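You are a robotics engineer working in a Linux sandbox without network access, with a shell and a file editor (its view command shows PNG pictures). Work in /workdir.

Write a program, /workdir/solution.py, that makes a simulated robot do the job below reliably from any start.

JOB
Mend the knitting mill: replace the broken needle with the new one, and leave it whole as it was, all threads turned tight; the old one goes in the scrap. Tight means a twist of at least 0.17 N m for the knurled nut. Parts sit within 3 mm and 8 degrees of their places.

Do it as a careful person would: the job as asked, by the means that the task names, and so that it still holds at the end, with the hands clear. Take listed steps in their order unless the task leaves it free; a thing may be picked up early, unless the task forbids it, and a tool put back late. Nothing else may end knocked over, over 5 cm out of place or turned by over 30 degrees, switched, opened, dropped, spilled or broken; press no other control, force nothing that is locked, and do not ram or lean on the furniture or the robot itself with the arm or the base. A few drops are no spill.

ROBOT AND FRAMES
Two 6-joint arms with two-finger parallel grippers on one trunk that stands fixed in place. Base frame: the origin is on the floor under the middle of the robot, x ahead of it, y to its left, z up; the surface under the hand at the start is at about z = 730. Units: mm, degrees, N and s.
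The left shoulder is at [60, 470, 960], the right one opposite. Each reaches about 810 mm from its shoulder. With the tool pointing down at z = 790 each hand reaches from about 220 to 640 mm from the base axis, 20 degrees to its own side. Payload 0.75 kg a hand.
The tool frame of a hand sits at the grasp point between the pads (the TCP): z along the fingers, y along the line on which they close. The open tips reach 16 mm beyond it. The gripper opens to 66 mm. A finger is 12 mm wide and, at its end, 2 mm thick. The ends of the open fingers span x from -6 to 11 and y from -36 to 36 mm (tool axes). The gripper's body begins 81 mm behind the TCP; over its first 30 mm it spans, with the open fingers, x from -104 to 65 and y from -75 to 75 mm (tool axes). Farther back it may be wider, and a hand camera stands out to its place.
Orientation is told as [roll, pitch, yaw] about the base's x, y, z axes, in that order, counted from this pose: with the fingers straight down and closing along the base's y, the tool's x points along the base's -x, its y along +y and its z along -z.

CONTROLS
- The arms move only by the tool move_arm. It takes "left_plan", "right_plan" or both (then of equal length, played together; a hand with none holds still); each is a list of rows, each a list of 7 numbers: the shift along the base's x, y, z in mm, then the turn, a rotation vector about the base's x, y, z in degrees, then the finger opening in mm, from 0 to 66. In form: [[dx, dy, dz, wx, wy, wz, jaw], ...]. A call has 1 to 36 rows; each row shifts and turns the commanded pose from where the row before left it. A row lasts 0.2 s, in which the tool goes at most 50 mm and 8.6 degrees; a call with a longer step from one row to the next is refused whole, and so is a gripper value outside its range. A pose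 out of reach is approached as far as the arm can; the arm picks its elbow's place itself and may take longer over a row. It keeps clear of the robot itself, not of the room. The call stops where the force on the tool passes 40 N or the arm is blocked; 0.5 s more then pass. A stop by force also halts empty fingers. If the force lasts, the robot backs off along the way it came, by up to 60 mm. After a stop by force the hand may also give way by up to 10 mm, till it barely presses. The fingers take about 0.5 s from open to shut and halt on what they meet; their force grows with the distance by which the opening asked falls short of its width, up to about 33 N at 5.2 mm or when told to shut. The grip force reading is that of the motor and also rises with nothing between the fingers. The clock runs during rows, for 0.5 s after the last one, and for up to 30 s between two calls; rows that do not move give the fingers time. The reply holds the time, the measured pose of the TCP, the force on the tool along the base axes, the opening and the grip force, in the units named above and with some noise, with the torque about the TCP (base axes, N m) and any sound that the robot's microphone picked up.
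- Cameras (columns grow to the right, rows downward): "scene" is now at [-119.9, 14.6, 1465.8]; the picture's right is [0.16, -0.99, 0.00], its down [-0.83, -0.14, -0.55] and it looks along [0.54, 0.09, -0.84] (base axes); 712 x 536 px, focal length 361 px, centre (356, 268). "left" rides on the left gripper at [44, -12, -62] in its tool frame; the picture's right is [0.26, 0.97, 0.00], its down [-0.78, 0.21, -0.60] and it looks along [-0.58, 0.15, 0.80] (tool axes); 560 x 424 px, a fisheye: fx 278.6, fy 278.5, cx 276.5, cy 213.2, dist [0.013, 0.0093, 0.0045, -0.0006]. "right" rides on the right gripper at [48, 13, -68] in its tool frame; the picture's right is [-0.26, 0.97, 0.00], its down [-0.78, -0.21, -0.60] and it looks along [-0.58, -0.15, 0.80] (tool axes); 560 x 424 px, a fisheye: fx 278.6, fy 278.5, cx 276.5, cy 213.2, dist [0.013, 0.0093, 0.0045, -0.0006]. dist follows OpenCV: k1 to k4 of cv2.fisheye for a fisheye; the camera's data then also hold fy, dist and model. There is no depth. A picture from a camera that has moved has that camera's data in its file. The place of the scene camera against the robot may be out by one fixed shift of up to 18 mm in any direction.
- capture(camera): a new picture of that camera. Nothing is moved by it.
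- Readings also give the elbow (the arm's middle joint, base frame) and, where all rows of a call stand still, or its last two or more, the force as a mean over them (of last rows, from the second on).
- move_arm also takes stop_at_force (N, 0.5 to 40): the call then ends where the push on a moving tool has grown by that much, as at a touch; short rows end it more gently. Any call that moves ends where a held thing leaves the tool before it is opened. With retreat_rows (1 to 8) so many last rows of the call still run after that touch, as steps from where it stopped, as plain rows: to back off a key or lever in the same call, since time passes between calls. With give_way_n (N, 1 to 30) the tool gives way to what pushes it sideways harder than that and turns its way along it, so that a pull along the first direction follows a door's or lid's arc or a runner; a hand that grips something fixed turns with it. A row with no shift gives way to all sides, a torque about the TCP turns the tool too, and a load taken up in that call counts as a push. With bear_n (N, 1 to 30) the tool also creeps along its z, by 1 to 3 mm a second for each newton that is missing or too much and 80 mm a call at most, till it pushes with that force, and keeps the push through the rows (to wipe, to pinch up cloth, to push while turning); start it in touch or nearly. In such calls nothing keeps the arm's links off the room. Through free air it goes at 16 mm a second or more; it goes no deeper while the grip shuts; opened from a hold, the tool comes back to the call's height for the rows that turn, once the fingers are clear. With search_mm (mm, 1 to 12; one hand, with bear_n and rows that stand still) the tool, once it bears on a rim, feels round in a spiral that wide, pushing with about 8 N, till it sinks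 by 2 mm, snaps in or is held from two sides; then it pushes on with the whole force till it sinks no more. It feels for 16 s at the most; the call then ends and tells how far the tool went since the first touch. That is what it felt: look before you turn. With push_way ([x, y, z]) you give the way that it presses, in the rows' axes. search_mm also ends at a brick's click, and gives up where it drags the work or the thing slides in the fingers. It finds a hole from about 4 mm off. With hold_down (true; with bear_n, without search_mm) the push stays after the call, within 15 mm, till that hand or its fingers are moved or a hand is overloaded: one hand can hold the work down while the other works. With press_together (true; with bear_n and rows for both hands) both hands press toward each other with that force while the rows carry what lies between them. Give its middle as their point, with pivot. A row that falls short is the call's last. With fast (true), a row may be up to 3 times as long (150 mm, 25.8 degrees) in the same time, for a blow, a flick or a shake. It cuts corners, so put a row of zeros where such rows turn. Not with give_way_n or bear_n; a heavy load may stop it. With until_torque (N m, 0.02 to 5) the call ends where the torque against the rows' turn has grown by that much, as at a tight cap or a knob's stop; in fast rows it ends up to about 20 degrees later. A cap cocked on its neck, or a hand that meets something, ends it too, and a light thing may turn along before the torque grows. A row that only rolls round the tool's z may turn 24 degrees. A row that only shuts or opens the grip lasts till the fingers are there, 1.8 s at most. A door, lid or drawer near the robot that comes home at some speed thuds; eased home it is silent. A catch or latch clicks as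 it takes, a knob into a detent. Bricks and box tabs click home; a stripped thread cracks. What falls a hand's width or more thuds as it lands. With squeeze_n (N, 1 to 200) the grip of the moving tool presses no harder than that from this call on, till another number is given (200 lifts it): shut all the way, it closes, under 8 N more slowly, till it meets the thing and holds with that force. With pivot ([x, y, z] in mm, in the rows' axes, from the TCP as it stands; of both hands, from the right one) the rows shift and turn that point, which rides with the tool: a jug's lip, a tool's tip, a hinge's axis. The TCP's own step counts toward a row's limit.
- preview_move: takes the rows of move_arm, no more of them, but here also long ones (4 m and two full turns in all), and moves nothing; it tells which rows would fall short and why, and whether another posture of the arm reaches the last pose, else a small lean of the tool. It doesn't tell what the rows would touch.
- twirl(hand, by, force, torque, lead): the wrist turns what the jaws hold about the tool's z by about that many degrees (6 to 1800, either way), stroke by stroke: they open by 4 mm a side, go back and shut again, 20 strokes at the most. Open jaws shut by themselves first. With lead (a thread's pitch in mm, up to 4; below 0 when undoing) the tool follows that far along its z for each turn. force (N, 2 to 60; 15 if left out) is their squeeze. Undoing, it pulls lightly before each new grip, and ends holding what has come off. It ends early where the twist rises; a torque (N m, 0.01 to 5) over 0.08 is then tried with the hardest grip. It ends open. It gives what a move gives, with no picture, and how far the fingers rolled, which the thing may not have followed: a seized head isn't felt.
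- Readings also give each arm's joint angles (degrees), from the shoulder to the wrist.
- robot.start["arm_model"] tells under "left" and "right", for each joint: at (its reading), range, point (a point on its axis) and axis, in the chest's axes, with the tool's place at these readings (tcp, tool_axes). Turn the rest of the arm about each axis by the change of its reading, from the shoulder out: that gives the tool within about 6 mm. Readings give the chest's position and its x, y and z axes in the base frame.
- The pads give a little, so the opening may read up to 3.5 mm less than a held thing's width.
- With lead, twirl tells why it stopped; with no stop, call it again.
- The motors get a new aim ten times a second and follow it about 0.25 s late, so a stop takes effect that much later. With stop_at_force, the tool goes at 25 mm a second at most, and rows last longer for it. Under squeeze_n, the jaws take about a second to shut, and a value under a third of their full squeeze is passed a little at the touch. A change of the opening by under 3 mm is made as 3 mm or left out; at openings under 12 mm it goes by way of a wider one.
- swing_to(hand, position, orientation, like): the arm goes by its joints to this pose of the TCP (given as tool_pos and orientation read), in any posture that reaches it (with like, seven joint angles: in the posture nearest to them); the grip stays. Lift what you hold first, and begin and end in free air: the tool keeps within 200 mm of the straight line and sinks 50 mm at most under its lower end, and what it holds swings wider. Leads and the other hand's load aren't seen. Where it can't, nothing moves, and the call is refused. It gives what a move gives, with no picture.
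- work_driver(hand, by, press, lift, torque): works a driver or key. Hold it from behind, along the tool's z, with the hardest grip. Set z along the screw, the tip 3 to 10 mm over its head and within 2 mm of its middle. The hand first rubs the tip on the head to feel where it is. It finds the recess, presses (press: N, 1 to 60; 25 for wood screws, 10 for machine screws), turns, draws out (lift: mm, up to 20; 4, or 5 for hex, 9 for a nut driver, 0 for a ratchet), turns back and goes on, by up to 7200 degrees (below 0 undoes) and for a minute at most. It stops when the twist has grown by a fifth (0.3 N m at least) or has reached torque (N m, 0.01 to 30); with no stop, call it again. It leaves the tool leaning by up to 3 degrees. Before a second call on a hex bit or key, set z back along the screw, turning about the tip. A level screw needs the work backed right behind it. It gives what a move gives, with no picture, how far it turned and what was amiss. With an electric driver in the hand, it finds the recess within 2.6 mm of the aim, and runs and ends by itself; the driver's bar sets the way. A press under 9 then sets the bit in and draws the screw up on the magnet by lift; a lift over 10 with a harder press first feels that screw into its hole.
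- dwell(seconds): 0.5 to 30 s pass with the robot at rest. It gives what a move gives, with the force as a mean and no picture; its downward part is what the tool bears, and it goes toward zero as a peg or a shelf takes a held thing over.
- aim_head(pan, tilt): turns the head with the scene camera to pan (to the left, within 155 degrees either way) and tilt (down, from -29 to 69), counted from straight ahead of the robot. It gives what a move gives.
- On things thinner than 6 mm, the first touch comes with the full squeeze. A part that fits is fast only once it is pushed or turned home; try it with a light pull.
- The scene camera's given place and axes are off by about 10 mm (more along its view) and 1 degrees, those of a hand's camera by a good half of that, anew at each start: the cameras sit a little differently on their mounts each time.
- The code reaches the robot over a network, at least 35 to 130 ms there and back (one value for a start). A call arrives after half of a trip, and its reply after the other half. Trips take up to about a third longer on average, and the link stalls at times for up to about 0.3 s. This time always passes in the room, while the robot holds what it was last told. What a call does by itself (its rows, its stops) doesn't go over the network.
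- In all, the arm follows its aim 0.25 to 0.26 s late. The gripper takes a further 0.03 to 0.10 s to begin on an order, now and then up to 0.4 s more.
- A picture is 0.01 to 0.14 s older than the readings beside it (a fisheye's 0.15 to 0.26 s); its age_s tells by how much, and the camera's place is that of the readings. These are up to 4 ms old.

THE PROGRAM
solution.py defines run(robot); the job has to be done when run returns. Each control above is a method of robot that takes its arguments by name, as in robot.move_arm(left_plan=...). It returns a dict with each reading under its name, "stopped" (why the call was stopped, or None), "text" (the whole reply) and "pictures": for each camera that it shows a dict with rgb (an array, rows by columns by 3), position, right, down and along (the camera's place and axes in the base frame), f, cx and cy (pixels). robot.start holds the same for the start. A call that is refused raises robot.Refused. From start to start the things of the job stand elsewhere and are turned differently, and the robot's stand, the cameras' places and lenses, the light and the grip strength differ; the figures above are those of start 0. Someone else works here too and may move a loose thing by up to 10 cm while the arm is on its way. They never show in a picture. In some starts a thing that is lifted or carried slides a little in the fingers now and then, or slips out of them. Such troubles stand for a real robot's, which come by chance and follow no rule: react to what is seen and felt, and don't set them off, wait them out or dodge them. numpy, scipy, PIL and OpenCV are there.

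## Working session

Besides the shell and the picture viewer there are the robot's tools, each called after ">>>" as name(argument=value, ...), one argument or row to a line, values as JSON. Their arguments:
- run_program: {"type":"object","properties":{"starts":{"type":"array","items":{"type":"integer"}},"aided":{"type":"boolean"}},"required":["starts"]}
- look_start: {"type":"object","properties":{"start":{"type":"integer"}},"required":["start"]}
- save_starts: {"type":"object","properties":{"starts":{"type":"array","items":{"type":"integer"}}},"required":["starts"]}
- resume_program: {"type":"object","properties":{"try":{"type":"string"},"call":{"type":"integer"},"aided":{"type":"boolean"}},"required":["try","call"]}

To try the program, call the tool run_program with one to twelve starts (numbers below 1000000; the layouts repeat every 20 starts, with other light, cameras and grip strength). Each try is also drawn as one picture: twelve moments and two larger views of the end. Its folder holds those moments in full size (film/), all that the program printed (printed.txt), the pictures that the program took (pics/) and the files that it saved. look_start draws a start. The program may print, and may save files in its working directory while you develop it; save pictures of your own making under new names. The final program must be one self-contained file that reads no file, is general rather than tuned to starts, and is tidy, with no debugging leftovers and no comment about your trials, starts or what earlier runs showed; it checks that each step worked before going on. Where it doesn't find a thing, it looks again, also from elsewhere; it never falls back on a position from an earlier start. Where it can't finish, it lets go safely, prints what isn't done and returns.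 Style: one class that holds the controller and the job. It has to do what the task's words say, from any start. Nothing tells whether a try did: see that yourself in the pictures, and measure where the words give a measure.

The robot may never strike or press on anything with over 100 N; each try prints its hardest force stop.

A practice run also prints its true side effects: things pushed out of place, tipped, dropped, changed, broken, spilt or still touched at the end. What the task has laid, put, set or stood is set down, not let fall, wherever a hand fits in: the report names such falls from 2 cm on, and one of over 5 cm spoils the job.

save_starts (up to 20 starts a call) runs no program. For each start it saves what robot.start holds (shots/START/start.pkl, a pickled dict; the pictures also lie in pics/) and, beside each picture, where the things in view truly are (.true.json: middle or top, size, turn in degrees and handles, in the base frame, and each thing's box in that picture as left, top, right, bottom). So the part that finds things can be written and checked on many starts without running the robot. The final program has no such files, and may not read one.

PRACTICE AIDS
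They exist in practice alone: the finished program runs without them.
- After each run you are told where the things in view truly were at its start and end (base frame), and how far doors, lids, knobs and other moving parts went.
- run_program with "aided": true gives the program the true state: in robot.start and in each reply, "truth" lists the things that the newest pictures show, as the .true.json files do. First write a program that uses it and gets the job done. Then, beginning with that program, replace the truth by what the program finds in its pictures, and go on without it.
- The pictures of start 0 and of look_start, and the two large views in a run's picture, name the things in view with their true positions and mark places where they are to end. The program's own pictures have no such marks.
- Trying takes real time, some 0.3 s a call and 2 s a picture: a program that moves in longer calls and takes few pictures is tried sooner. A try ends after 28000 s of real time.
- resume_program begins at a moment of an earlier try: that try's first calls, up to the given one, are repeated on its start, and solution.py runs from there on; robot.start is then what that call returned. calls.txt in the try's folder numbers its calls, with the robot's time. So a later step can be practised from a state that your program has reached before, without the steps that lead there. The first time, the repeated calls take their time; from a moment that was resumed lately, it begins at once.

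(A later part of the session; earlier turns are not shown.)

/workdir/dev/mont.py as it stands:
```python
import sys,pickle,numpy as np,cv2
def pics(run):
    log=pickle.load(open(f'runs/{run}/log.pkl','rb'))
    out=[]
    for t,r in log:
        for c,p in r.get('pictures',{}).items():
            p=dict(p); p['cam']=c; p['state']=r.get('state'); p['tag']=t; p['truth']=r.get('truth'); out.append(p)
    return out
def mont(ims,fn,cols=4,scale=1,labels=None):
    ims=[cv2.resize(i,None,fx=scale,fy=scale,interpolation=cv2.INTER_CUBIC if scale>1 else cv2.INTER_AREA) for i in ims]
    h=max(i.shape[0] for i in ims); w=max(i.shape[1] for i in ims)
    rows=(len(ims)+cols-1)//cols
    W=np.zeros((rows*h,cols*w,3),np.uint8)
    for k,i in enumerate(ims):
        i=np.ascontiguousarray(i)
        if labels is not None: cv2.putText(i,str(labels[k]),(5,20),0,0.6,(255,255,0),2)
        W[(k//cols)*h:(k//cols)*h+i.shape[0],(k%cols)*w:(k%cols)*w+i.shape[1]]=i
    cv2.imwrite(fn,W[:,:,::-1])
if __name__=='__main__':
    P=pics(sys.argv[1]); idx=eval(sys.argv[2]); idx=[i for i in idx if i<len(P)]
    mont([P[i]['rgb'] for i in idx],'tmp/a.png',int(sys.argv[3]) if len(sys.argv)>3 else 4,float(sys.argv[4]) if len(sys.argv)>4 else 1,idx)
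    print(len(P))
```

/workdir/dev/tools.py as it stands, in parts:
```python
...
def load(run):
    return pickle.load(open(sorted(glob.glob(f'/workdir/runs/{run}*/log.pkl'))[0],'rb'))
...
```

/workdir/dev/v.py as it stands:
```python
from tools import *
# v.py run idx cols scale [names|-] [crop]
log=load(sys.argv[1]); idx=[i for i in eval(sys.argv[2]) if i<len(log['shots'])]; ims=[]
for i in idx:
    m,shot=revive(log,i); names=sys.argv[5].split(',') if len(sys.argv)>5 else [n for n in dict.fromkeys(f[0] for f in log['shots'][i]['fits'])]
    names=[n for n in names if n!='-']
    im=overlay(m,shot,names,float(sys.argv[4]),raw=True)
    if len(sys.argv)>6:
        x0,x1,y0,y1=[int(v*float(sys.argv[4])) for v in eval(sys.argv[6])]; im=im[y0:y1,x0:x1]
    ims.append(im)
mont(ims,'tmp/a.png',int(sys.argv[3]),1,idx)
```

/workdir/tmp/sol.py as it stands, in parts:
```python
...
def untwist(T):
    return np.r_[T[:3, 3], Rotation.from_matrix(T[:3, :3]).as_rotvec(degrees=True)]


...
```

>>> run_program(
  starts=[300,301,302,303,304,305,306,307,308,309,310,311],
)

```text
start 300: the program ran to its end; ended at 931 s after 541 calls; force stops 0; side effects: none; picture: runs/036_start300/film.png
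truly, at the start (base frame, mm): knitting mill middle [319.0, 18.0, 779.0], turned -95.0 degrees; needle middle [311.0, -35.0, 816.0], turned -95.0 degrees; needle middle [339.0, -30.0, 816.0], turned -65.0 degrees; needle middle [360.0, -12.0, 816.0], turned -35.0 degrees; needle middle [369.0, 14.0, 816.0], turned -5.0 degrees; needle middle [364.0, 42.0, 816.0], turned 25.0 degrees; needle middle [346.0, 63.0, 816.0], turned 55.0 degrees; needle middle [320.0, 72.0, 816.0], turned 85.0 degrees; needle middle [292.0, 67.0, 816.0], turned 115.0 degrees; needle middle [473.0, -269.0, 774.0], turned -82.0 degrees; needle middle [262.0, 23.0, 816.0], turned 175.0 degrees; needle middle [267.0, -5.0, 816.0], turned -155.0 degrees; needle middle [285.0, -26.0, 816.0], turned -125.0 degrees; needle ring middle [315.0, 19.0, 828.0], turned -95.0 degrees; yarn guide middle [397.0, 12.0, 825.0], turned -95.0 degrees; knurled nut middle [323.0, 112.0, 830.0], turned -95.0 degrees
truly, at the end (base frame, mm): knitting mill middle [316.0, 18.0, 779.0], turned -97.0 degrees; needle middle [306.0, -35.0, 816.0], turned -97.0 degrees; needle middle [334.0, -31.0, 816.0], turned -67.0 degrees; needle middle [356.0, -14.0, 816.0], turned -37.0 degrees; needle middle [366.0, 12.0, 816.0], turned -7.0 degrees; needle middle [362.0, 39.0, 816.0], turned 23.0 degrees; needle middle [345.0, 61.0, 816.0], turned 53.0 degrees; needle middle [319.0, 72.0, 816.0], turned 83.0 degrees; needle middle [292.0, 68.0, 816.0], turned 113.0 degrees; needle middle [270.0, 51.0, 816.0], turned 143.0 degrees; needle middle [259.0, 25.0, 816.0], turned 173.0 degrees; needle middle [263.0, -3.0, 816.0], turned -157.0 degrees; needle middle [280.0, -25.0, 816.0], turned -127.0 degrees; needle ring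 middle [313.0, 19.0, 828.0], turned -97.0 degrees; yarn guide middle [394.0, 9.0, 825.0], turned -97.0 degrees; knurled nut middle [324.0, 112.0, 830.0], turned -29.0 degrees
The mill is mended.

start 301: the program ran to its end; ended at 974 s after 550 calls; force stops 0; side effects: none; picture: runs/036_start301/film.png
truly, at the start (base frame, mm): knitting mill middle [342.0, 52.0, 779.0], turned -108.0 degrees; needle middle [323.0, 1.0, 816.0], turned -108.0 degrees; needle middle [351.0, 0.0, 816.0], turned -78.0 degrees; needle middle [375.0, 13.0, 816.0], turned -48.0 degrees; needle middle [390.0, 36.0, 816.0], turned -18.0 degrees; needle middle [392.0, 64.0, 816.0], turned 12.0 degrees; needle middle [379.0, 89.0, 816.0], turned 42.0 degrees; needle middle [355.0, 104.0, 816.0], turned 72.0 degrees; needle middle [327.0, 106.0, 816.0], turned 102.0 degrees; needle middle [475.0, -201.0, 774.0], turned -118.0 degrees; needle middle [287.0, 69.0, 816.0], turned 162.0 degrees; needle middle [286.0, 41.0, 816.0], turned -168.0 degrees; needle middle [299.0, 16.0, 816.0], turned -138.0 degrees; needle ring middle [339.0, 53.0, 828.0], turned -108.0 degrees; yarn guide middle [417.0, 28.0, 825.0], turned -108.0 degrees; knurled nut middle [367.0, 142.0, 830.0], turned -108.0 degrees
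truly, at the end (base frame, mm): knitting mill middle [339.0, 53.0, 779.0], turned -101.0 degrees; needle middle [326.0, 1.0, 816.0], turned -101.0 degrees; needle middle [353.0, 3.0, 816.0], turned -71.0 degrees; needle middle [376.0, 18.0, 816.0], turned -41.0 degrees; needle middle [389.0, 44.0, 816.0], turned -11.0 degrees; needle middle [387.0, 71.0, 816.0], turned 19.0 degrees; needle middle [372.0, 94.0, 816.0], turned 49.0 degrees; needle middle [347.0, 106.0, 816.0], turned 79.0 degrees; needle middle [319.0, 105.0, 816.0], turned 109.0 degrees; needle middle [296.0, 89.0, 816.0], turned 139.0 degrees; needle middle [283.0, 64.0, 816.0], turned 169.0 degrees; needle middle [285.0, 36.0, 816.0], turned -161.0 degrees; needle middle [300.0, 14.0, 816.0], turned -131.0 degrees; needle ring middle [336.0, 53.0, 828.0], turned -101.0 degrees; yarn guide middle [416.0, 38.0, 825.0], turned -101.0 degrees; knurled nut middle [354.0, 146.0, 830.0], turned 5.0 degrees
The mill is mended.

start 302: the program ran to its end; ended at 1039 s after 637 calls; force stops 0; side effects: none; picture: runs/036_start302/film.png
truly, at the start (base frame, mm): knitting mill middle [287.0, -87.0, 779.0], turned -39.0 degrees; needle middle [327.0, -124.0, 816.0], turned -39.0 degrees; needle middle [338.0, -98.0, 816.0], turned -9.0 degrees; needle middle [336.0, -70.0, 816.0], turned 21.0 degrees; needle middle [320.0, -48.0, 816.0], turned 51.0 degrees; needle middle [294.0, -36.0, 816.0], turned 81.0 degrees; needle middle [266.0, -39.0, 816.0], turned 111.0 degrees; needle middle [244.0, -55.0, 816.0], turned 141.0 degrees; needle middle [232.0, -80.0, 816.0], turned 171.0 degrees; needle middle [507.0, -274.0, 774.0], turned -101.0 degrees; needle middle [251.0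, -131.0, 816.0], turned -129.0 degrees; needle middle [276.0, -143.0, 816.0], turned -99.0 degrees; needle middle [304.0, -140.0, 816.0], turned -69.0 degrees; needle ring middle [285.0, -89.0, 828.0], turned -39.0 degrees; yarn guide middle [337.0, -26.0, 825.0], turned -39.0 degrees; knurled nut middle [213.0, -30.0, 830.0], turned -39.0 degrees
truly, at the end (base frame, mm): knitting mill middle [279.0, -94.0, 779.0], turned -40.0 degrees; needle middle [318.0, -131.0, 816.0], turned -39.0 degrees; needle middle [330.0, -106.0, 816.0], turned -10.0 degrees; needle middle [328.0, -78.0, 816.0], turned 20.0 degrees; needle middle [312.0, -55.0, 816.0], turned 50.0 degrees; needle middle [287.0, -43.0, 816.0], turned 80.0 degrees; needle middle [259.0, -46.0, 816.0], turned 110.0 degrees; needle middle [236.0, -62.0, 816.0], turned 140.0 degrees; needle middle [224.0, -87.0, 816.0], turned 170.0 degrees; needle middle [227.0, -115.0, 816.0], turned -160.0 degrees; needle middle [243.0, -137.0, 816.0], turned -130.0 degrees; needle middle [268.0, -149.0, 816.0], turned -100.0 degrees; needle middle [295.0, -147.0, 816.0], turned -70.0 degrees; needle ring middle [278.0, -96.0, 828.0], turned -40.0 degrees; yarn guide middle [330.0, -34.0, 825.0], turned -40.0 degrees; knurled nut middle [205.0, -36.0, 830.0], turned -60.0 degrees
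do_up_nut: the mill has moved
The mill is mended.

start 303: the program ran to its end; ended at 903 s after 488 calls; force stops 0; side effects: none; picture: runs/036_start303/film.png
truly, at the start (base frame, mm): knitting mill middle [299.0, -39.0, 779.0], turned -52.0 degrees; needle middle [329.0, -84.0, 816.0], turned -52.0 degrees; needle middle [346.0, -61.0, 816.0], turned -22.0 degrees; needle middle [350.0, -34.0, 816.0], turned 8.0 degrees; needle middle [339.0, -8.0, 816.0], turned 38.0 degrees; needle middle [317.0, 9.0, 816.0], turned 68.0 degrees; needle middle [289.0, 13.0, 816.0], turned 98.0 degrees; needle middle [263.0, 2.0, 816.0], turned 128.0 degrees; needle middle [246.0, -20.0, 816.0], turned 158.0 degrees; needle middle [516.0, -87.0, 774.0], turned -77.0 degrees; needle middle [253.0, -74.0, 816.0], turned -142.0 degrees; needle middle [275.0, -91.0, 816.0], turned -112.0 degrees; needle middle [303.0, -94.0, 816.0], turned -82.0 degrees; needle ring middle [296.0, -41.0, 828.0], turned -52.0 degrees; yarn guide middle [361.0, 9.0, 825.0], turned -52.0 degrees; knurled nut middle [239.0, 34.0, 830.0], turned -52.0 degrees
truly, at the end (base frame, mm): knitting mill middle [293.0, -40.0, 779.0], turned -54.0 degrees; needle middle [322.0, -85.0, 816.0], turned -54.0 degrees; needle middle [340.0, -64.0, 816.0], turned -24.0 degrees; needle middle [344.0, -36.0, 816.0], turned 5.0 degrees; needle middle [334.0, -10.0, 816.0], turned 35.0 degrees; needle middle [313.0, 7.0, 816.0], turned 66.0 degrees; needle middle [285.0, 12.0, 816.0], turned 95.0 degrees; needle middle [259.0, 2.0, 816.0], turned 126.0 degrees; needle middle [241.0, -20.0, 816.0], turned 156.0 degrees; needle middle [237.0, -47.0, 816.0], turned -174.0 degrees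; needle middle [247.0, -73.0, 816.0], turned -144.0 degrees; needle middle [268.0, -91.0, 816.0], turned -114.0 degrees; needle middle [296.0, -95.0, 816.0], turned -84.0 degrees; needle ring middle [291.0, -42.0, 828.0], turned -54.0 degrees; yarn guide middle [357.0, 6.0, 825.0], turned -54.0 degrees; knurled nut middle [236.0, 35.0, 830.0], turned -3.0 degrees
take_ring_off: the left arm was stopped on its way
The mill is mended.

start 304: the program ran to its end; ended at 940 s after 525 calls; force stops 0; side effects: none; picture: runs/036_start304/film.png
truly, at the start (base frame, mm): knitting mill middle [323.0, -154.0, 779.0], turned -68.0 degrees; needle middle [340.0, -205.0, 816.0], turned -68.0 degrees; needle middle [363.0, -188.0, 816.0], turned -38.0 degrees; needle middle [374.0, -162.0, 816.0], turned -8.0 degrees; needle middle [370.0, -135.0, 816.0], turned 22.0 degrees; needle middle [353.0, -112.0, 816.0], turned 52.0 degrees; needle middle [328.0, -101.0, 816.0], turned 82.0 degrees; needle middle [300.0, -105.0, 816.0], turned 112.0 degrees; needle middle [278.0, -122.0, 816.0], turned 142.0 degrees; needle middle [513.0, -205.0, 774.0], turned -101.0 degrees; needle middle [270.0, -175.0, 816.0], turned -158.0 degrees; needle middle [287.0, -198.0, 816.0], turned -128.0 degrees; needle middle [313.0, -208.0, 816.0], turned -98.0 degrees; needle ring middle [320.0, -155.0, 828.0], turned -68.0 degrees; yarn guide middle [396.0, -124.0, 825.0], turned -68.0 degrees; knurled nut middle [285.0, -68.0, 830.0], turned -68.0 degrees
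truly, at the end (base frame, mm): knitting mill middle [320.0, -155.0, 779.0], turned -69.0 degrees; needle middle [336.0, -206.0, 816.0], turned -69.0 degrees; needle middle [358.0, -190.0, 816.0], turned -39.0 degrees; needle middle [370.0, -165.0, 816.0], turned -9.0 degrees; needle middle [367.0, -137.0, 816.0], turned 21.0 degrees; needle middle [350.0, -114.0, 816.0], turned 51.0 degrees; needle middle [325.0, -103.0, 816.0], turned 81.0 degrees; needle middle [298.0, -106.0, 816.0], turned 111.0 degrees; needle middle [275.0, -122.0, 816.0], turned 141.0 degrees; needle middle [263.0, -147.0, 816.0], turned 171.0 degrees; needle middle [266.0, -175.0, 816.0], turned -159.0 degrees; needle middle [282.0, -198.0, 816.0], turned -129.0 degrees; needle middle [308.0, -209.0, 816.0], turned -99.0 degrees; needle ring middle [317.0, -157.0, 828.0], turned -69.0 degrees; yarn guide middle [393.0, -127.0, 825.0], turned -69.0 degrees; knurled nut middle [283.0, -68.0, 830.0], turned 46.0 degrees
take_ring_off: the ring isn't between the fingers
The mill is mended.

start 305: the program ran to its end; ended at 889 s after 480 calls; force stops 0; side effects: none; picture: runs/036_start305/film.png
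truly, at the start (base frame, mm): knitting mill middle [310.0, -34.0, 779.0], turned -97.0 degrees; needle middle [300.0, -87.0, 816.0], turned -97.0 degrees; needle middle [327.0, -84.0, 816.0], turned -67.0 degrees; needle middle [349.0, -67.0, 816.0], turned -37.0 degrees; needle middle [360.0, -41.0, 816.0], turned -7.0 degrees; needle middle [356.0, -13.0, 816.0], turned 23.0 degrees; needle middle [339.0, 9.0, 816.0], turned 53.0 degrees; needle middle [314.0, 20.0, 816.0], turned 83.0 degrees; needle middle [286.0, 16.0, 816.0], turned 113.0 degrees; needle middle [482.0, -296.0, 774.0], turned -83.0 degrees; needle middle [253.0, -27.0, 816.0], turned 173.0 degrees; needle middle [257.0, -54.0, 816.0], turned -157.0 degrees; needle middle [274.0, -77.0, 816.0], turned -127.0 degrees; needle ring middle [307.0, -34.0, 828.0], turned -97.0 degrees; yarn guide middle [387.0, -44.0, 825.0], turned -97.0 degrees; knurled nut middle [319.0, 59.0, 830.0], turned -97.0 degrees
truly, at the end (base frame, mm): knitting mill middle [307.0, -32.0, 779.0], turned -96.0 degrees; needle middle [298.0, -85.0, 816.0], turned -96.0 degrees; needle middle [326.0, -81.0, 816.0], turned -66.0 degrees; needle middle [347.0, -63.0, 816.0], turned -36.0 degrees; needle middle [357.0, -37.0, 816.0], turned -6.0 degrees; needle middle [353.0, -10.0, 816.0], turned 24.0 degrees; needle middle [336.0, 12.0, 816.0], turned 54.0 degrees; needle middle [310.0, 22.0, 816.0], turned 84.0 degrees; needle middle [282.0, 18.0, 816.0], turned 114.0 degrees; needle middle [261.0, 0.0, 816.0], turned 144.0 degrees; needle middle [250.0, -26.0, 816.0], turned 174.0 degrees; needle middle [255.0, -53.0, 816.0], turned -156.0 degrees; needle middle [272.0, -75.0, 816.0], turned -126.0 degrees; needle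 ring middle [304.0, -32.0, 828.0], turned -96.0 degrees; yarn guide middle [385.0, -40.0, 825.0], turned -96.0 degrees; knurled nut middle [314.0, 62.0, 830.0], turned -47.0 degrees
The mill is mended.

start 306: the program ran to its end; ended at 905 s after 516 calls; force stops 0; side effects: none; picture: runs/036_start306/film.png
truly, at the start (base frame, mm): knitting mill middle [380.0, -39.0, 779.0], turned -81.0 degrees; needle middle [385.0, -93.0, 816.0], turned -81.0 degrees; needle middle [410.0, -81.0, 816.0], turned -51.0 degrees; needle middle [427.0, -59.0, 816.0], turned -21.0 degrees; needle middle [430.0, -31.0, 816.0], turned 9.0 degrees; needle middle [419.0, -5.0, 816.0], turned 39.0 degrees; needle middle [396.0, 11.0, 816.0], turned 69.0 degrees; needle middle [368.0, 14.0, 816.0], turned 99.0 degrees; needle middle [343.0, 3.0, 816.0], turned 129.0 degrees; needle middle [520.0, -250.0, 774.0], turned -87.0 degrees; needle middle [323.0, -47.0, 816.0], turned -171.0 degrees; needle middle [334.0, -73.0, 816.0], turned -141.0 degrees; needle middle [357.0, -90.0, 816.0], turned -111.0 degrees; needle ring middle [377.0, -39.0, 828.0], turned -81.0 degrees; yarn guide middle [457.0, -27.0, 825.0], turned -81.0 degrees; knurled nut middle [362.0, 54.0, 830.0], turned -81.0 degrees
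truly, at the end (base frame, mm): knitting mill middle [372.0, -40.0, 779.0], turned -87.0 degrees; needle middle [372.0, -94.0, 816.0], turned -87.0 degrees; needle middle [398.0, -86.0, 816.0], turned -57.0 degrees; needle middle [417.0, -65.0, 816.0], turned -27.0 degrees; needle middle [423.0, -38.0, 816.0], turned 3.0 degrees; needle middle [414.0, -12.0, 816.0], turned 33.0 degrees; needle middle [393.0, 7.0, 816.0], turned 63.0 degrees; needle middle [366.0, 13.0, 816.0], turned 93.0 degrees; needle middle [340.0, 5.0, 816.0], turned 123.0 degrees; needle middle [321.0, -16.0, 816.0], turned 152.0 degrees; needle middle [315.0, -43.0, 816.0], turned -177.0 degrees; needle middle [324.0, -70.0, 816.0], turned -147.0 degrees; needle middle [344.0, -88.0, 816.0], turned -117.0 degrees; needle ring middle [368.0, -41.0, 828.0], turned -87.0 degrees; yarn guide middle [450.0, -36.0, 825.0], turned -88.0 degrees; knurled nut middle [364.0, 53.0, 830.0], turned 16.0 degrees
The mill is mended.

start 307: the program ran to its end; ended at 883 s after 498 calls; force stops 0; side effects: none; picture: runs/036_start307/film.png
truly, at the start (base frame, mm): knitting mill middle [372.0, -77.0, 779.0], turned -85.0 degrees; needle middle [373.0, -132.0, 816.0], turned -85.0 degrees; needle middle [399.0, -122.0, 816.0], turned -55.0 degrees; needle middle [417.0, -100.0, 816.0], turned -25.0 degrees; needle middle [422.0, -73.0, 816.0], turned 5.0 degrees; needle middle [413.0, -47.0, 816.0], turned 35.0 degrees; needle middle [391.0, -29.0, 816.0], turned 65.0 degrees; needle middle [364.0, -24.0, 816.0], turned 95.0 degrees; needle middle [337.0, -34.0, 816.0], turned 125.0 degrees; needle middle [478.0, -307.0, 774.0], turned -95.0 degrees; needle middle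 [315.0, -82.0, 816.0], turned -175.0 degrees; needle middle [324.0, -109.0, 816.0], turned -145.0 degrees; needle middle [346.0, -127.0, 816.0], turned -115.0 degrees; needle ring middle [368.0, -78.0, 828.0], turned -85.0 degrees; yarn guide middle [450.0, -71.0, 825.0], turned -85.0 degrees; knurled nut middle [360.0, 16.0, 830.0], turned -85.0 degrees
truly, at the end (base frame, mm): knitting mill middle [368.0, -72.0, 779.0], turned -87.0 degrees; needle middle [394.0, -117.0, 816.0], turned -57.0 degrees; needle middle [413.0, -96.0, 816.0], turned -27.0 degrees; needle middle [419.0, -69.0, 816.0], turned 3.0 degrees; needle middle [410.0, -43.0, 816.0], turned 33.0 degrees; needle middle [389.0, -24.0, 816.0], turned 63.0 degrees; needle middle [362.0, -18.0, 816.0], turned 93.0 degrees; needle middle [335.0, -27.0, 816.0], turned 123.0 degrees; needle middle [317.0, -48.0, 816.0], turned 153.0 degrees; needle middle [311.0, -75.0, 816.0], turned -177.0 degrees; needle middle [320.0, -101.0, 816.0], turned -147.0 degrees; needle middle [341.0, -120.0, 816.0], turned -117.0 degrees; needle ring middle [364.0, -72.0, 828.0], turned -87.0 degrees; yarn guide middle [446.0, -68.0, 825.0], turned -87.0 degrees; knurled nut middle [360.0, 22.0, 830.0], turned -18.0 degrees; knurled nut middle [370.0, -166.0, 830.0], turned -34.0 degrees
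The mill is mended.

start 308: the program ran to its end; ended at 931 s after 536 calls; force stops 0; side effects: none; picture: runs/036_start308/film.png
truly, at the start (base frame, mm): knitting mill middle [330.0, 10.0, 779.0], turned -63.0 degrees; needle middle [352.0, -39.0, 816.0], turned -63.0 degrees; needle middle [373.0, -21.0, 816.0], turned -33.0 degrees; needle middle [381.0, 6.0, 816.0], turned -3.0 degrees; needle middle [375.0, 33.0, 816.0], turned 27.0 degrees; needle middle [357.0, 54.0, 816.0], turned 57.0 degrees; needle middle [330.0, 63.0, 816.0], turned 87.0 degrees; needle middle [303.0, 57.0, 816.0], turned 117.0 degrees; needle middle [282.0, 38.0, 816.0], turned 147.0 degrees; needle middle [453.0, -194.0, 774.0], turned -89.0 degrees; needle middle [279.0, -16.0, 816.0], turned -153.0 degrees; needle middle [298.0, -37.0, 816.0], turned -123.0 degrees; needle middle [324.0, -45.0, 816.0], turned -93.0 degrees; needle ring middle [327.0, 9.0, 828.0], turned -63.0 degrees; yarn guide middle [400.0, 46.0, 825.0], turned -63.0 degrees; knurled nut middle [285.0, 92.0, 830.0], turned -63.0 degrees
truly, at the end (base frame, mm): knitting mill middle [335.0, 8.0, 779.0], turned -59.0 degrees; needle middle [360.0, -40.0, 816.0], turned -59.0 degrees; needle middle [379.0, -20.0, 816.0], turned -29.0 degrees; needle middle [386.0, 7.0, 816.0], turned 1.0 degrees; needle middle [379.0, 33.0, 816.0], turned 31.0 degrees; needle middle [359.0, 53.0, 816.0], turned 61.0 degrees; needle middle [332.0, 60.0, 816.0], turned 91.0 degrees; needle middle [305.0, 52.0, 816.0], turned 121.0 degrees; needle middle [285.0, 32.0, 816.0], turned 151.0 degrees; needle middle [278.0, 5.0, 816.0], turned -179.0 degrees; needle middle [286.0, -22.0, 816.0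], turned -149.0 degrees; needle middle [306.0, -41.0, 816.0], turned -119.0 degrees; needle middle [333.0, -48.0, 816.0], turned -89.0 degrees; needle ring middle [333.0, 5.0, 828.0], turned -59.0 degrees; yarn guide middle [402.0, 48.0, 825.0], turned -59.0 degrees; knurled nut middle [284.0, 87.0, 830.0], turned 47.0 degrees
The mill is mended.

start 309: the program ran to its end; ended at 922 s after 512 calls; force stops 0; side effects: none; picture: runs/036_start309/film.png
truly, at the start (base frame, mm): knitting mill middle [390.0, -6.0, 779.0], turned -75.0 degrees; needle middle [401.0, -60.0, 816.0], turned -75.0 degrees; needle middle [425.0, -46.0, 816.0], turned -45.0 degrees; needle middle [439.0, -21.0, 816.0], turned -15.0 degrees; needle middle [439.0, 7.0, 816.0], turned 15.0 degrees; needle middle [425.0, 31.0, 816.0], turned 45.0 degrees; needle middle [401.0, 45.0, 816.0], turned 75.0 degrees; needle middle [373.0, 45.0, 816.0], turned 105.0 degrees; needle middle [349.0, 31.0, 816.0], turned 135.0 degrees; needle middle [477.0, -222.0, 774.0], turned -79.0 degrees; needle middle [335.0, -21.0, 816.0], turned -165.0 degrees; needle middle [348.0, -45.0, 816.0], turned -135.0 degrees; needle middle [373.0, -59.0, 816.0], turned -105.0 degrees; needle ring middle [387.0, -7.0, 828.0], turned -75.0 degrees; yarn guide middle [466.0, 14.0, 825.0], turned -75.0 degrees; knurled nut middle [363.0, 84.0, 830.0], turned -75.0 degrees
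truly, at the end (base frame, mm): knitting mill middle [392.0, -4.0, 779.0], turned -74.0 degrees; needle middle [403.0, -57.0, 816.0], turned -74.0 degrees; needle middle [427.0, -43.0, 816.0], turned -44.0 degrees; needle middle [441.0, -19.0, 816.0], turned -14.0 degrees; needle middle [440.0, 9.0, 816.0], turned 16.0 degrees; needle middle [426.0, 33.0, 816.0], turned 46.0 degrees; needle middle [402.0, 47.0, 816.0], turned 76.0 degrees; needle middle [374.0, 46.0, 816.0], turned 106.0 degrees; needle middle [350.0, 32.0, 816.0], turned 136.0 degrees; needle middle [336.0, 8.0, 816.0], turned 166.0 degrees; needle middle [337.0, -20.0, 816.0], turned -164.0 degrees; needle middle [351.0, -44.0, 816.0], turned -134.0 degrees; needle middle [375.0, -57.0, 816.0], turned -104.0 degrees; needle ring middle [389.0, -5.0, 828.0], turned -74.0 degrees; yarn guide middle [467.0, 17.0, 825.0], turned -74.0 degrees; knurled nut middle [363.0, 85.0, 830.0], turned 18.0 degrees
The mill is mended.

start 310: the program ran to its end; ended at 901 s after 522 calls; force stops 0; side effects: none; picture: runs/036_start310/film.png
truly, at the start (base frame, mm): knitting mill middle [390.0, 7.0, 779.0], turned -100.0 degrees; needle middle [378.0, -46.0, 816.0], turned -100.0 degrees; needle middle [406.0, -44.0, 816.0], turned -70.0 degrees; needle middle [428.0, -27.0, 816.0], turned -40.0 degrees; needle middle [440.0, -2.0, 816.0], turned -10.0 degrees; needle middle [438.0, 26.0, 816.0], turned 20.0 degrees; needle middle [422.0, 49.0, 816.0], turned 50.0 degrees; needle middle [396.0, 60.0, 816.0], turned 80.0 degrees; needle middle [368.0, 58.0, 816.0], turned 110.0 degrees; needle middle [524.0, -211.0, 774.0], turned -85.0 degrees; needle middle [334.0, 16.0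, 816.0], turned 170.0 degrees; needle middle [336.0, -12.0, 816.0], turned -160.0 degrees; needle middle [352.0, -34.0, 816.0], turned -130.0 degrees; needle ring middle [387.0, 7.0, 828.0], turned -100.0 degrees; yarn guide middle [467.0, -7.0, 825.0], turned -100.0 degrees; knurled nut middle [403.0, 100.0, 830.0], turned -100.0 degrees
truly, at the end (base frame, mm): knitting mill middle [386.0, 7.0, 779.0], turned -100.0 degrees; needle middle [374.0, -45.0, 816.0], turned -100.0 degrees; needle middle [402.0, -42.0, 816.0], turned -70.0 degrees; needle middle [424.0, -27.0, 816.0], turned -40.0 degrees; needle middle [436.0, -1.0, 816.0], turned -10.0 degrees; needle middle [434.0, 27.0, 816.0], turned 20.0 degrees; needle middle [418.0, 49.0, 816.0], turned 50.0 degrees; needle middle [364.0, 58.0, 816.0], turned 110.0 degrees; needle middle [342.0, 42.0, 816.0], turned 140.0 degrees; needle middle [330.0, 17.0, 816.0], turned 170.0 degrees; needle middle [332.0, -11.0, 816.0], turned -160.0 degrees; needle middle [348.0, -33.0, 816.0], turned -130.0 degrees; needle ring middle [383.0, 7.0, 828.0], turned -100.0 degrees; yarn guide middle [463.0, -6.0, 825.0], turned -100.0 degrees; knurled nut middle [399.0, 101.0, 830.0], turned -12.0 degrees; knurled nut middle [367.0, -85.0, 830.0], turned -2.0 degrees
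The mill is mended.

start 311: the program ran to its end; ended at 891 s after 515 calls; force stops 0; side effects: mill ring is still touched; picture: runs/036_start311/film.png
truly, at the start (base frame, mm): knitting mill middle [303.0, -30.0, 779.0], turned -67.0 degrees; needle middle [321.0, -81.0, 816.0], turned -67.0 degrees; needle middle [343.0, -64.0, 816.0], turned -37.0 degrees; needle middle [353.0, -38.0, 816.0], turned -7.0 degrees; needle middle [349.0, -10.0, 816.0], turned 23.0 degrees; needle middle [332.0, 11.0, 816.0], turned 53.0 degrees; needle middle [306.0, 22.0, 816.0], turned 83.0 degrees; needle middle [279.0, 18.0, 816.0], turned 113.0 degrees; needle middle [257.0, 1.0, 816.0], turned 143.0 degrees; needle middle [488.0, -229.0, 774.0], turned -91.0 degrees; needle middle [250.0, -53.0, 816.0], turned -157.0 degrees; needle middle [267.0, -75.0, 816.0], turned -127.0 degrees; needle middle [293.0, -85.0, 816.0], turned -97.0 degrees; needle ring middle [300.0, -32.0, 828.0], turned -67.0 degrees; yarn guide middle [375.0, 0.0, 825.0], turned -67.0 degrees; knurled nut middle [263.0, 55.0, 830.0], turned -67.0 degrees
truly, at the end (base frame, mm): knitting mill middle [257.0, -58.0, 779.0], turned -76.0 degrees; needle middle [266.0, -111.0, 816.0], turned -76.0 degrees; needle middle [291.0, -97.0, 816.0], turned -46.0 degrees; needle middle [305.0, -74.0, 816.0], turned -16.0 degrees; needle middle [306.0, -45.0, 816.0], turned 14.0 degrees; needle middle [292.0, -21.0, 816.0], turned 44.0 degrees; needle middle [269.0, -7.0, 816.0], turned 74.0 degrees; needle middle [241.0, -6.0, 816.0], turned 104.0 degrees; needle middle [216.0, -20.0, 816.0], turned 133.0 degrees; needle middle [202.0, -43.0, 816.0], turned 164.0 degrees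; needle middle [201.0, -72.0, 816.0], turned -166.0 degrees; needle middle [215.0, -96.0, 816.0], turned -136.0 degrees; needle middle [238.0, -111.0, 816.0], turned -106.0 degrees; needle ring middle [253.0, -59.0, 828.0], turned -76.0 degrees; yarn guide middle [333.0, -39.0, 825.0], turned -76.0 degrees; knurled nut middle [231.0, 33.0, 830.0], turned 32.0 degrees
The mill is mended.
```

```bash
cd /workdir; ls -la runs/036_start311; grep -n "pic .* mill\|spot\|mark\|TROUBLE\|!" runs/036_start311/notes.txt | cut -c1-170 | head -70
```

```text
total 22484
drwxr-xr-x   4 agent agent     4096 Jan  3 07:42 .
drwxr-xr-x 111 agent agent     4096 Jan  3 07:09 ..
-rw-r--r--   1 agent agent    10572 Jan  1  1970 calls.txt
drwxr-xr-x   2 agent agent     4096 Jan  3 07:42 film
-rw-r--r--   1 agent agent  1040981 Jan  1  1970 film.png
-rw-r--r--   1 agent agent 21827855 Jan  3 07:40 log.pkl
-rw-r--r--   1 agent agent    17410 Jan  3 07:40 notes.txt
drwxr-xr-x   2 agent agent     4096 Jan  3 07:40 pics
-rw-r--r--   1 agent agent       20 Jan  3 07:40 printed.txt
-rw-r--r--   1 agent agent    92473 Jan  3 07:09 solution.py
3:  9   15 pic 2 scene spot mill True [300. -19. 730.  -0.  -0.  25.]
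4:  9   17 pic 2 scene spot tray True [464. 344. 730.   0.  -0. 103.]
5:  9   18 pic 2 scene spot stand True [ 498. -208.  730.    0.    0.   91.]
7: 11   25 pic 3 left mill True 0.82 0.82 [-0.8 -5.5 -2.4  1.  -1.1 -3. ]
9: 13   30 pic 4 left mill True 0.88 0.85 [-0.3  0.4 -0.4  0.   0.1  0. ]
11: 16   39 pic 5 right mill True 0.89 0.78 [-7.2 32.3  0.2  4.3 -1.3  1.2]
13: 18   44 pic 6 right mill True 0.83 0.82 [ 1.8  0.4  0.5  0.  -0.3  0.1]
14: 20   49 == mark survey old needle t 45.6
15: 22   65 pic 8 left mill True 0.72 0.6 [ 2.5 -2.   1.5 -0.2  0.1  0.1]
19: 28  104 pic 9 right mill True 0.86 0.89 [ 0.6 -0.2 -0.7 -0.   0.  -0.2]
23: 36  156   ! move_arm ['t: 76.8', 'heard: pop']
25: 41  185 pic 10 right mill True 0.77 0.59 [-0.5  0.3  0.9  0.2  0.1  0.8]
27: 43  189 pic 11 right mill True 0.76 0.58 [ 0.1  0.4  0.4  0.1  0.  -0. ]
36: 53  220 pic 12 right mill True 0.75 0.62 [ 0.  -0.2 -0.   0.   0.  -0. ]
38: 53  220 == mark turn_guide_aside guide t 107.1
39: 56  228 pic 13 left mill True 0.86 0.81 [ 0.9 -0.3 -0.4  0.  -0.1 -0.1]
40: 60  234 pic 14 left mill True 0.87 0.64 [-0.4 -0.1  0.  -0.   0.1 -0. ]
42: 65  260 pic 15 left mill True 0.85 0.64 [-0.1 -0.3 -0.1 -0.   0.  -0. ]
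45: 73  287 pic 16 left mill True 0.86 0.63 [ 0.   0.2 -0.  -0.   0.   0.1]
47: 80  314 pic 17 left mill True 0.86 0.62 [-0.   0.3 -0.   0.   0.  -0.4]
49: 85  339 pic 18 left mill True 0.85 0.63 [-0.3  0.1 -0.   0.   0.  -0.1]
51: 90  363 pic 19 left mill True 0.85 0.64 [ 0.2 -0.1  0.  -0.   0.  -0. ]
53: 95  387 pic 20 left mill True 0.86 0.65 [-0.3  0.2  0.  -0.   0.  -0.3]
63:110  425 == mark undo_nut left nut t 225.0
64:113  434 pic 23 right mill True 0.84 0.81 [ 0.9 -1.3 -0.4 -0.1 -0.1 -0. ]
65:117  439 pic 24 right mill True 0.78 0.55 [-0.3  0.2  0.   0.1  0.  -0.1]
67:123  467 pic 25 right mill True 0.8 0.58 [-0.1 -0.6  0.1  0.1 -0.  -1.1]
69:128  490 pic 26 right mill True 0.81 0.57 [-0.1 -0.3  0.1  0.  -0.   0.2]
71:133  512 pic 27 right mill True 0.83 0.56 [-0.1 -0.  -0.   0.  -0.   0.1]
73:138  532 pic 28 right mill True 0.84 0.61 [ 0.3 -0.2  0.   0.  -0.   0.3]
75:143  554 pic 29 right mill True 0.83 0.59 [-0.3 -0.6  0.   0.  -0.   0.3]
77:148  573 pic 30 right mill True 0.83 0.58 [-0.2  0.1 -0.1 -0.  -0.   0. ]
86:162  608 == mark undo_nut right nut t 333.2
88:165  617 pic 33 left mill True 0.9 0.77 [-0.3  1.   0.3  0.1 -0.  -0.1]
93:174  633 pic 34 left mill True 0.89 0.83 [-0.2 -0.2 -0.3 -0.   0.   0. ]
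96:180  640 pic 35 left mill True 0.86 0.82 [-0.  -0.1 -0.1 -0.   0.  -0. ]
104:192  659 == mark take_ring_off ring t 379.8
106:194  668 pic 38 left mill True 0.74 0.75 [ 0.7  2.2 -1.4  0.2  0.1  0.2]
117:215  702 == mark scrap_needle old needle t 418.6
124:231  734 pic 43 right mill True 0.74 0.66 [ 0.8 -0.9 -1.2 -0.   0.1  0.1]
126:233  737 pic 44 right mill True 0.69 0.61 [ 0.1  0.1  0.   0.  -0.   0. ]
136:246  764 pic 45 right mill True 0.73 0.57 [ 0.3  0.1  0.4  0.  -0.1 -0. ]
138:246  764 == mark fit_needle new needle t 468.2
143:258  790 pic 47 left mill True 0.68 0.7 [-49.6  -4.2  -1.6   0.2   0.   -6. ]
145:261  796 pic 48 left mill True 0.86 0.76 [ 0.1  0.1  0.1 -0.   0.  -0.1]
153:274  819 pic 49 left mill True 0.82 0.77 [-0.4  0.  -0.3  0.   0.   0. ]
155:274  819 == mark fit_ring ring t 511.4
161:287  839 pic 51 left mill True 0.81 0.73 [ 0.3  0.5 -0.2  0.   0.   0.1]
163:289  842 pic 52 left mill True 0.77 0.72 [-0.1  0.1 -0.2  0.  -0.  -0. ]
168:294  856 pic 53 left mill True 0.77 0.57 [ 0.2  0.4 -0.2  0.   0.   0.4]
170:300  879 pic 54 left mill True 0.77 0.64 [-1.1 -1.2  0.1  0.1  0.1  0.4]
172:306  902 pic 55 left mill True 0.75 0.6 [-0.2  1.4  0.   0.  -0.  -0.3]
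174:313  921 pic 56 left mill True 0.75 0.61 [-0.   0.7  0.   0.   0.   0.1]
176:318  941 pic 57 left mill True 0.85 0.66 [-0.   0.4 -0.   0.   0.  -0.7]
178:323  960 pic 58 left mill True 0.86 0.67 [-0.1  0.5  0.1  0.   0.  -0.2]
180:329  980 pic 59 left mill True 0.86 0.62 [-0.9  0.8  0.  -0.   0.  -1.3]
182:336 1006 pic 60 left mill True 0.85 0.62 [ 0.2 -0.   0.1 -0.   0.  -0.1]
184:361 1090 pic 61 left mill True 0.85 0.63 [-0.3  0.3  0.1 -0.  -0.   0.1]
186:379 1159 pic 62 left mill True 0.79 0.71 [-0.3  0.  -0.2 -0.   0.  -0.2]
188:379 1159 == mark do_up_nut left nut t 672.0
194:393 1183 pic 64 right mill True 0.81 0.66 [ 0.2  0.1 -0.1  0.  -0.1  0.3]
196:395 1187 pic 65 right mill True 0.8 0.71 [ 0. -0. -0.  0. -0. -0.]
201:401 1205 pic 66 right mill True 0.69 0.53 [ 0.2 -0.1 -0.1  0.  -0.   0. ]
203:407 1233 pic 67 right mill True 0.66 0.52 [-0.2 -0.9  0.1  0.   0.  -0.2]
205:412 1260 pic 68 right mill True 0.7 0.51 [-0.5 -0.9 -0.1 -0.   0.  -0.2]
207:417 1287 pic 69 right mill True 0.7 0.54 [ 0.1 -0.9 -0.   0.   0.  -0.1]
209:423 1313 pic 70 right mill True 0.67 0.51 [-0.  -0.1 -0.1 -0.   0.   0.1]
211:430 1341 pic 71 right mill True 0.69 0.53 [-0.4 -0.  -0.   0.  -0.  -0.4]
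213:462 1467 pic 72 right mill True 0.66 0.5 [-0.4 -0.2  0.   0.   0.  -0.2]
215:477 1566 pic 73 right mill True 0.79 0.7 [ 0.1 -0.6  0.3  0.  -0.  -0.4]
```

View /workdir/runs/036_start311/film.png

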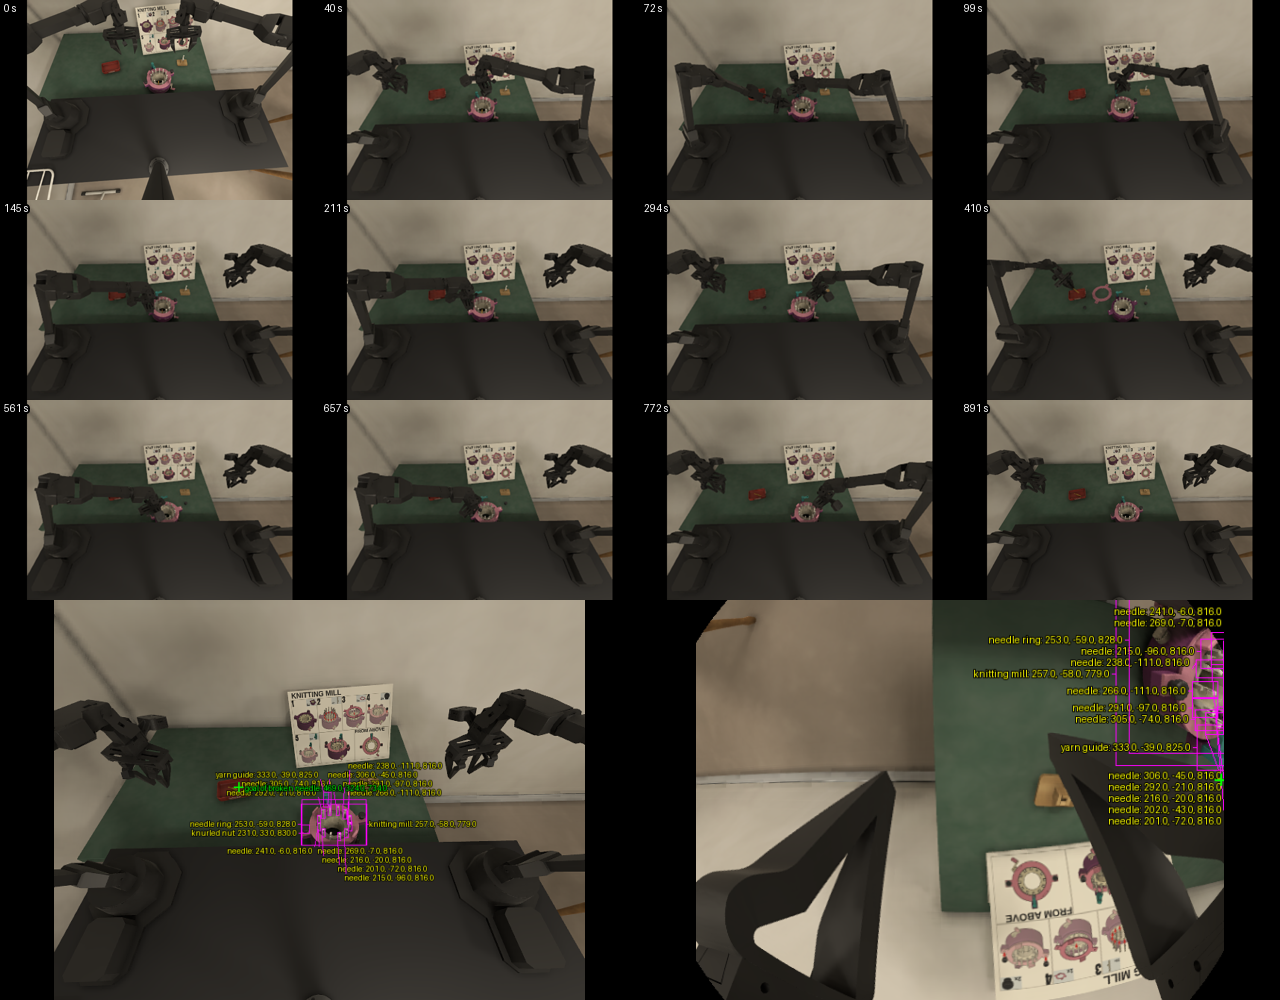

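```bash
cd /workdir && sed -n '93,104p;134,156p' runs/036_start311/notes.txt | cut -c1-200; cat > dev/t61.py <<'E'
import sys; sys.path.insert(0,'dev')
from tools import *
log=load(sys.argv[1]); a,b=int(sys.argv[2]),int(sys.argv[3])
for n,name,kw,r in log['calls']:
    if a<=n<=b:
        h='left' if 'left_plan' in kw or kw.get('camera')=='left' or kw.get('hand')=='left' else 'right'
        print(n,name,h,r.get('t'),len(kw.get(h+'_plan',[])),r.get(h+'_tool_pos'),r.get(h+'_orientation'),r.get(h+'_contact_force'),r.get(h+'_opening'),r.get('stopped') or '',r.get('heard') or '')
E
python dev/t61.py 036_start311 244 262; python - <<'E'
import sys; sys.path.insert(0,'/workdir/dev')
from tools import *
log=load('036_start311')
for i,s in enumerate(log['shots']):
    if 'after' in s and i>=43: print(i,s['n'],s['camera'],untwist(s['after']['things']['mill'].T).round(1)[[0,1,5]],end=' | ')
E
python dev/v.py 036_start311 "[45,46,47,72]" 2 1
```

```text
174  633 pic 34 left mill True 0.89 0.83 [-0.2 -0.2 -0.3 -0.   0.   0. ]
174  633 pic 34 left ring True 0.87 0.77 [ 0.4 -0.7  0.   0.2 -0.   0.4]
179  639   reach rise True 5 [-1.4  1.7 -2.5] [-0.5  0.4 -0.5  0.2  0.   0.1]
180  640 pic 35 left mill True 0.86 0.82 [-0.  -0.1 -0.1 -0.   0.  -0. ]
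180  640 pic 35 left ring True 0.78 0.74 [-0.1  0.1 -0.1  0.  -0.1 -0.1]
182  643   reach rise True 2 [ -0.7   0.5 -11.5] [ 0.   0.6 -0.2  0.2 -0.  -0. ]
185  650 pic 36 left ring True 0.77 0.62 [-0.   0.1 -0.1  0.  -0.1 -0. ]
186  651 sink ring (-2, 0) [-0.4 -1.   7.3 -0.1 -0.1  0.3]
187  652   sink 0.0 [-0.9  0.5  1.7  0.1  0.1 -0.2] [-2.6, 0.9, 9.4]
188  653   sink 0.0 [-1.1 -0.2  1.6 -0.1  0.2 -0.3] [-3.2, 1.6, 10.9]
192  659 pic 37 left ring True 0.74 0.76 [-0.6  0.3  0.9 -0.1  0.  -0.5]
192  659 == mark take_ring_off ring t 379.8
241  753   sink 0.0 [ 0.1  0.7  7.6 -0.1 -0.1  0.2] [1.3, 4.9, 5.7]
242  755   sink 0.0 [-0.   0.3  1.1 -0.  -0.1  0.2] [0.8, 4.4, 5.4]
246  764 pic 45 right mill True 0.73 0.57 [ 0.3  0.1  0.4  0.  -0.1 -0. ]
246  764 pic 45 right new needle True 0.84 0.43 [-0.1 -0.  -0.4 -0.1  0.2  0.1]
246  764 == mark fit_needle new needle t 468.2
246  764 grip left ring [ 57.  48.  28.  -0.  -0. -50.] [-35.  43.  84.   0.  53. -52.]
249  771 pic 46 left ring True 0.73 0.73 [ 0.6 -0.3  0.7 -0.1 -0.  -0. ]
254  777   draw -0.0 [-1.   0.4  1.9  0.1  0.2 -0. ] [8.8, -6.0, -9.4] 4.9
255  778   draw -2.0 [ 0.2 -0.2  8.6 -0.1 -0.  -0. ] [0.2, -0.7, -9.0] 4.9
258  790 pic 47 left mill True 0.68 0.7 [-49.6  -4.2  -1.6   0.2   0.   -6. ]
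258  791 pic 47 left ring True 0.69 0.65 [ 0.2 -0.5  0.2 -0.1 -0.1  0.3]
261  796 pic 48 left mill True 0.86 0.76 [ 0.1  0.1  0.1 -0.   0.  -0.1]
261  796 pic 48 left ring True 0.84 0.73 [-0.1  0.1 -0.   0.  -0.2 -0.1]
266  802 sink ring (7, 2, 15) [-0.5 -0.2 20.5 -0.1  0.1  0. ]
267  804   sink 0.0 [-0.3  1.1 14.7  0.1  0.   0. ] [0.1, 1.0, 3.2]
268  807   sink 0.0 [-0.3  0.6  9.4  0.2  0.1  0.1] [2.2, -5.3, 4.7]
269  810   sink 0.0 [ 0.2  0.6  5.5  0.2 -0.   0.1] [4.2, -4.7, 4.8]
269  810 sink ring (1, 4, 15) [ 0.2  0.6  5.5  0.2 -0.   0.1]
270  811   sink 0.0 [ 0.   0.2  1.1  0.2 -0.   0.1] [2.3, -4.5, 5.1]
274  819 pic 49 left mill True 0.82 0.77 [-0.4  0.  -0.3  0.   0.   0. ]
274  819 pic 49 left ring True 0.82 0.78 [-0.7  0.2 -0.   0.   0.  -0.2]
274  819 == mark fit_ring ring t 511.4
274  819 grip left left nut [  0.   0.  24.  -0.  -0. -60.] [-39.  27. 117.  -0.  35.  13.]
244 move_arm right 466.2 4 [236.6, -19.6, 833.5] [2.6, -20.4, -6.3] [-0.2, -2.7, 3.8] 16.0  
245 move_arm right 468.2 7 [220.1, -16.8, 875.3] [2.5, -20.2, -6.4] [0.1, -2.1, -10.0] 16.0  
246 capture right None 0 None None None None  
247 move_arm right 473.5 21 [301.4, -387.3, 1012.4] [2.3, -4.3, 17.2] [12.3, 5.6, 3.4] 16.0  
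248 move_arm left 478.3 21 [458.3, 202.5, 798.8] [1.5, 0.6, 15.1] [-11.8, 9.4, 3.2] 12.9  
249 capture left None 0 None None None None  
250 move_arm left 479.9 3 [460.4, 200.6, 785.8] [1.6, 0.2, 15.1] [-12.8, 8.9, 4.0] 12.9  
251 move_arm left 481.0 3 [462.2, 199.9, 788.1] [1.1, 0.0, 15.3] [9.6, -7.5, -6.9] 12.9  
252 move_arm left 482.8 6 [461.3, 201.1, 757.4] [1.2, 0.4, 15.3] [2.7, -1.8, 4.4] 12.9  
253 move_arm left 484.3 4 [461.5, 201.3, 757.4] [1.2, 0.4, 15.3] [5.5, -3.8, 6.4] 4.9  
254 move_arm left 485.5 3 [460.6, 201.6, 759.6] [1.4, 0.6, 15.3] [8.8, -6.0, -9.4] 4.9  
255 move_arm left 486.6 3 [461.7, 201.2, 765.8] [1.1, 0.4, 15.3] [0.2, -0.7, -9.0] 4.9  
256 move_arm left 488.0 4 [462.6, 200.8, 784.6] [0.9, 0.1, 15.3] [0.6, -0.5, -9.0] 4.9  
257 move_arm left 491.2 13 [335.6, 35.6, 893.3] [1.2, 0.8, -29.1] [-7.4, 12.9, -1.5] 4.9  
258 capture left None 0 None None None None  
259 move_arm left 493.7 5 [300.8, 7.0, 881.4] [1.0, 1.0, -35.4] [-9.0, 19.8, -0.5] 4.9  
260 move_arm left 495.1 4 [298.7, 8.6, 858.3] [1.6, 1.4, -35.4] [2.4, -5.2, 5.2] 4.9  
261 capture left None 0 None None None None  
262 move_arm left 496.6 3 [299.2, 8.2, 856.3] [1.2, 1.3, -35.4] [0.4, -1.8, 4.2] 4.9  
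43 231 right [293.9 -39.9  21.9] | 44 233 right [293.9 -39.9  21.9] | 45 246 right [293.8 -39.9  21.9] | 46 249 left [293.8 -40.   21.9] | 47 258 left [250.2 -63.4  15.9] | 48 261 left [250.1 -63.1  15.8] | 49 274 left [250.  -63.   15.9] | 50 276 left [249.5 -63.   15.8] | 51 287 left [249.5 -62.9  15.8] | 52 289 left [249.4 -62.8  15.8] | 53 294 left [249.6 -62.5  16.3] | 54 300 left [249.  -64.1  16.6] | 55 306 left [248.4 -62.9  16.3] | 56 313 left [248.2 -62.3  16.4] | 57 318 left [248.1 -61.9  15.8] | 58 323 left [247.9 -61.5  15.6] | 59 329 left [246.9 -60.9  14.4] | 60 336 left [247.1 -60.9  14.3] | 61 361 left [246.7 -60.6  14.3] | 62 379 left [246.5 -60.7  14.1] | 63 382 right [246.5 -60.7  14.1] | 64 393 right [246.8 -60.6  14.3] | 65 395 right [246.8 -60.7  14.3] | 66 401 right [247.  -60.7  14.3] | 67 407 right [247.  -61.7  14.1] | 68 412 right [246.8 -62.7  13.9] | 69 417 right [247.1 -63.5  13.9] | 70 423 right [247.1 -63.5  13.9] | 71 430 right [246.8 -63.6  13.5] | 72 462 right [246.5 -63.9  13.3] | 73 477 right [246.4 -64.8  12.9] | 74 479 right [245.9 -65.   13.2] | 75 490 right [246.1 -64.7  13.3] | 76 492 right [246.3 -64.5  13.3] | 77 504 right [246.3 -64.5  13.3] | 78 506 right [246.4 -64.4  13.3] | 79 514 right [246.6 -64.3  13.1] | 
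```

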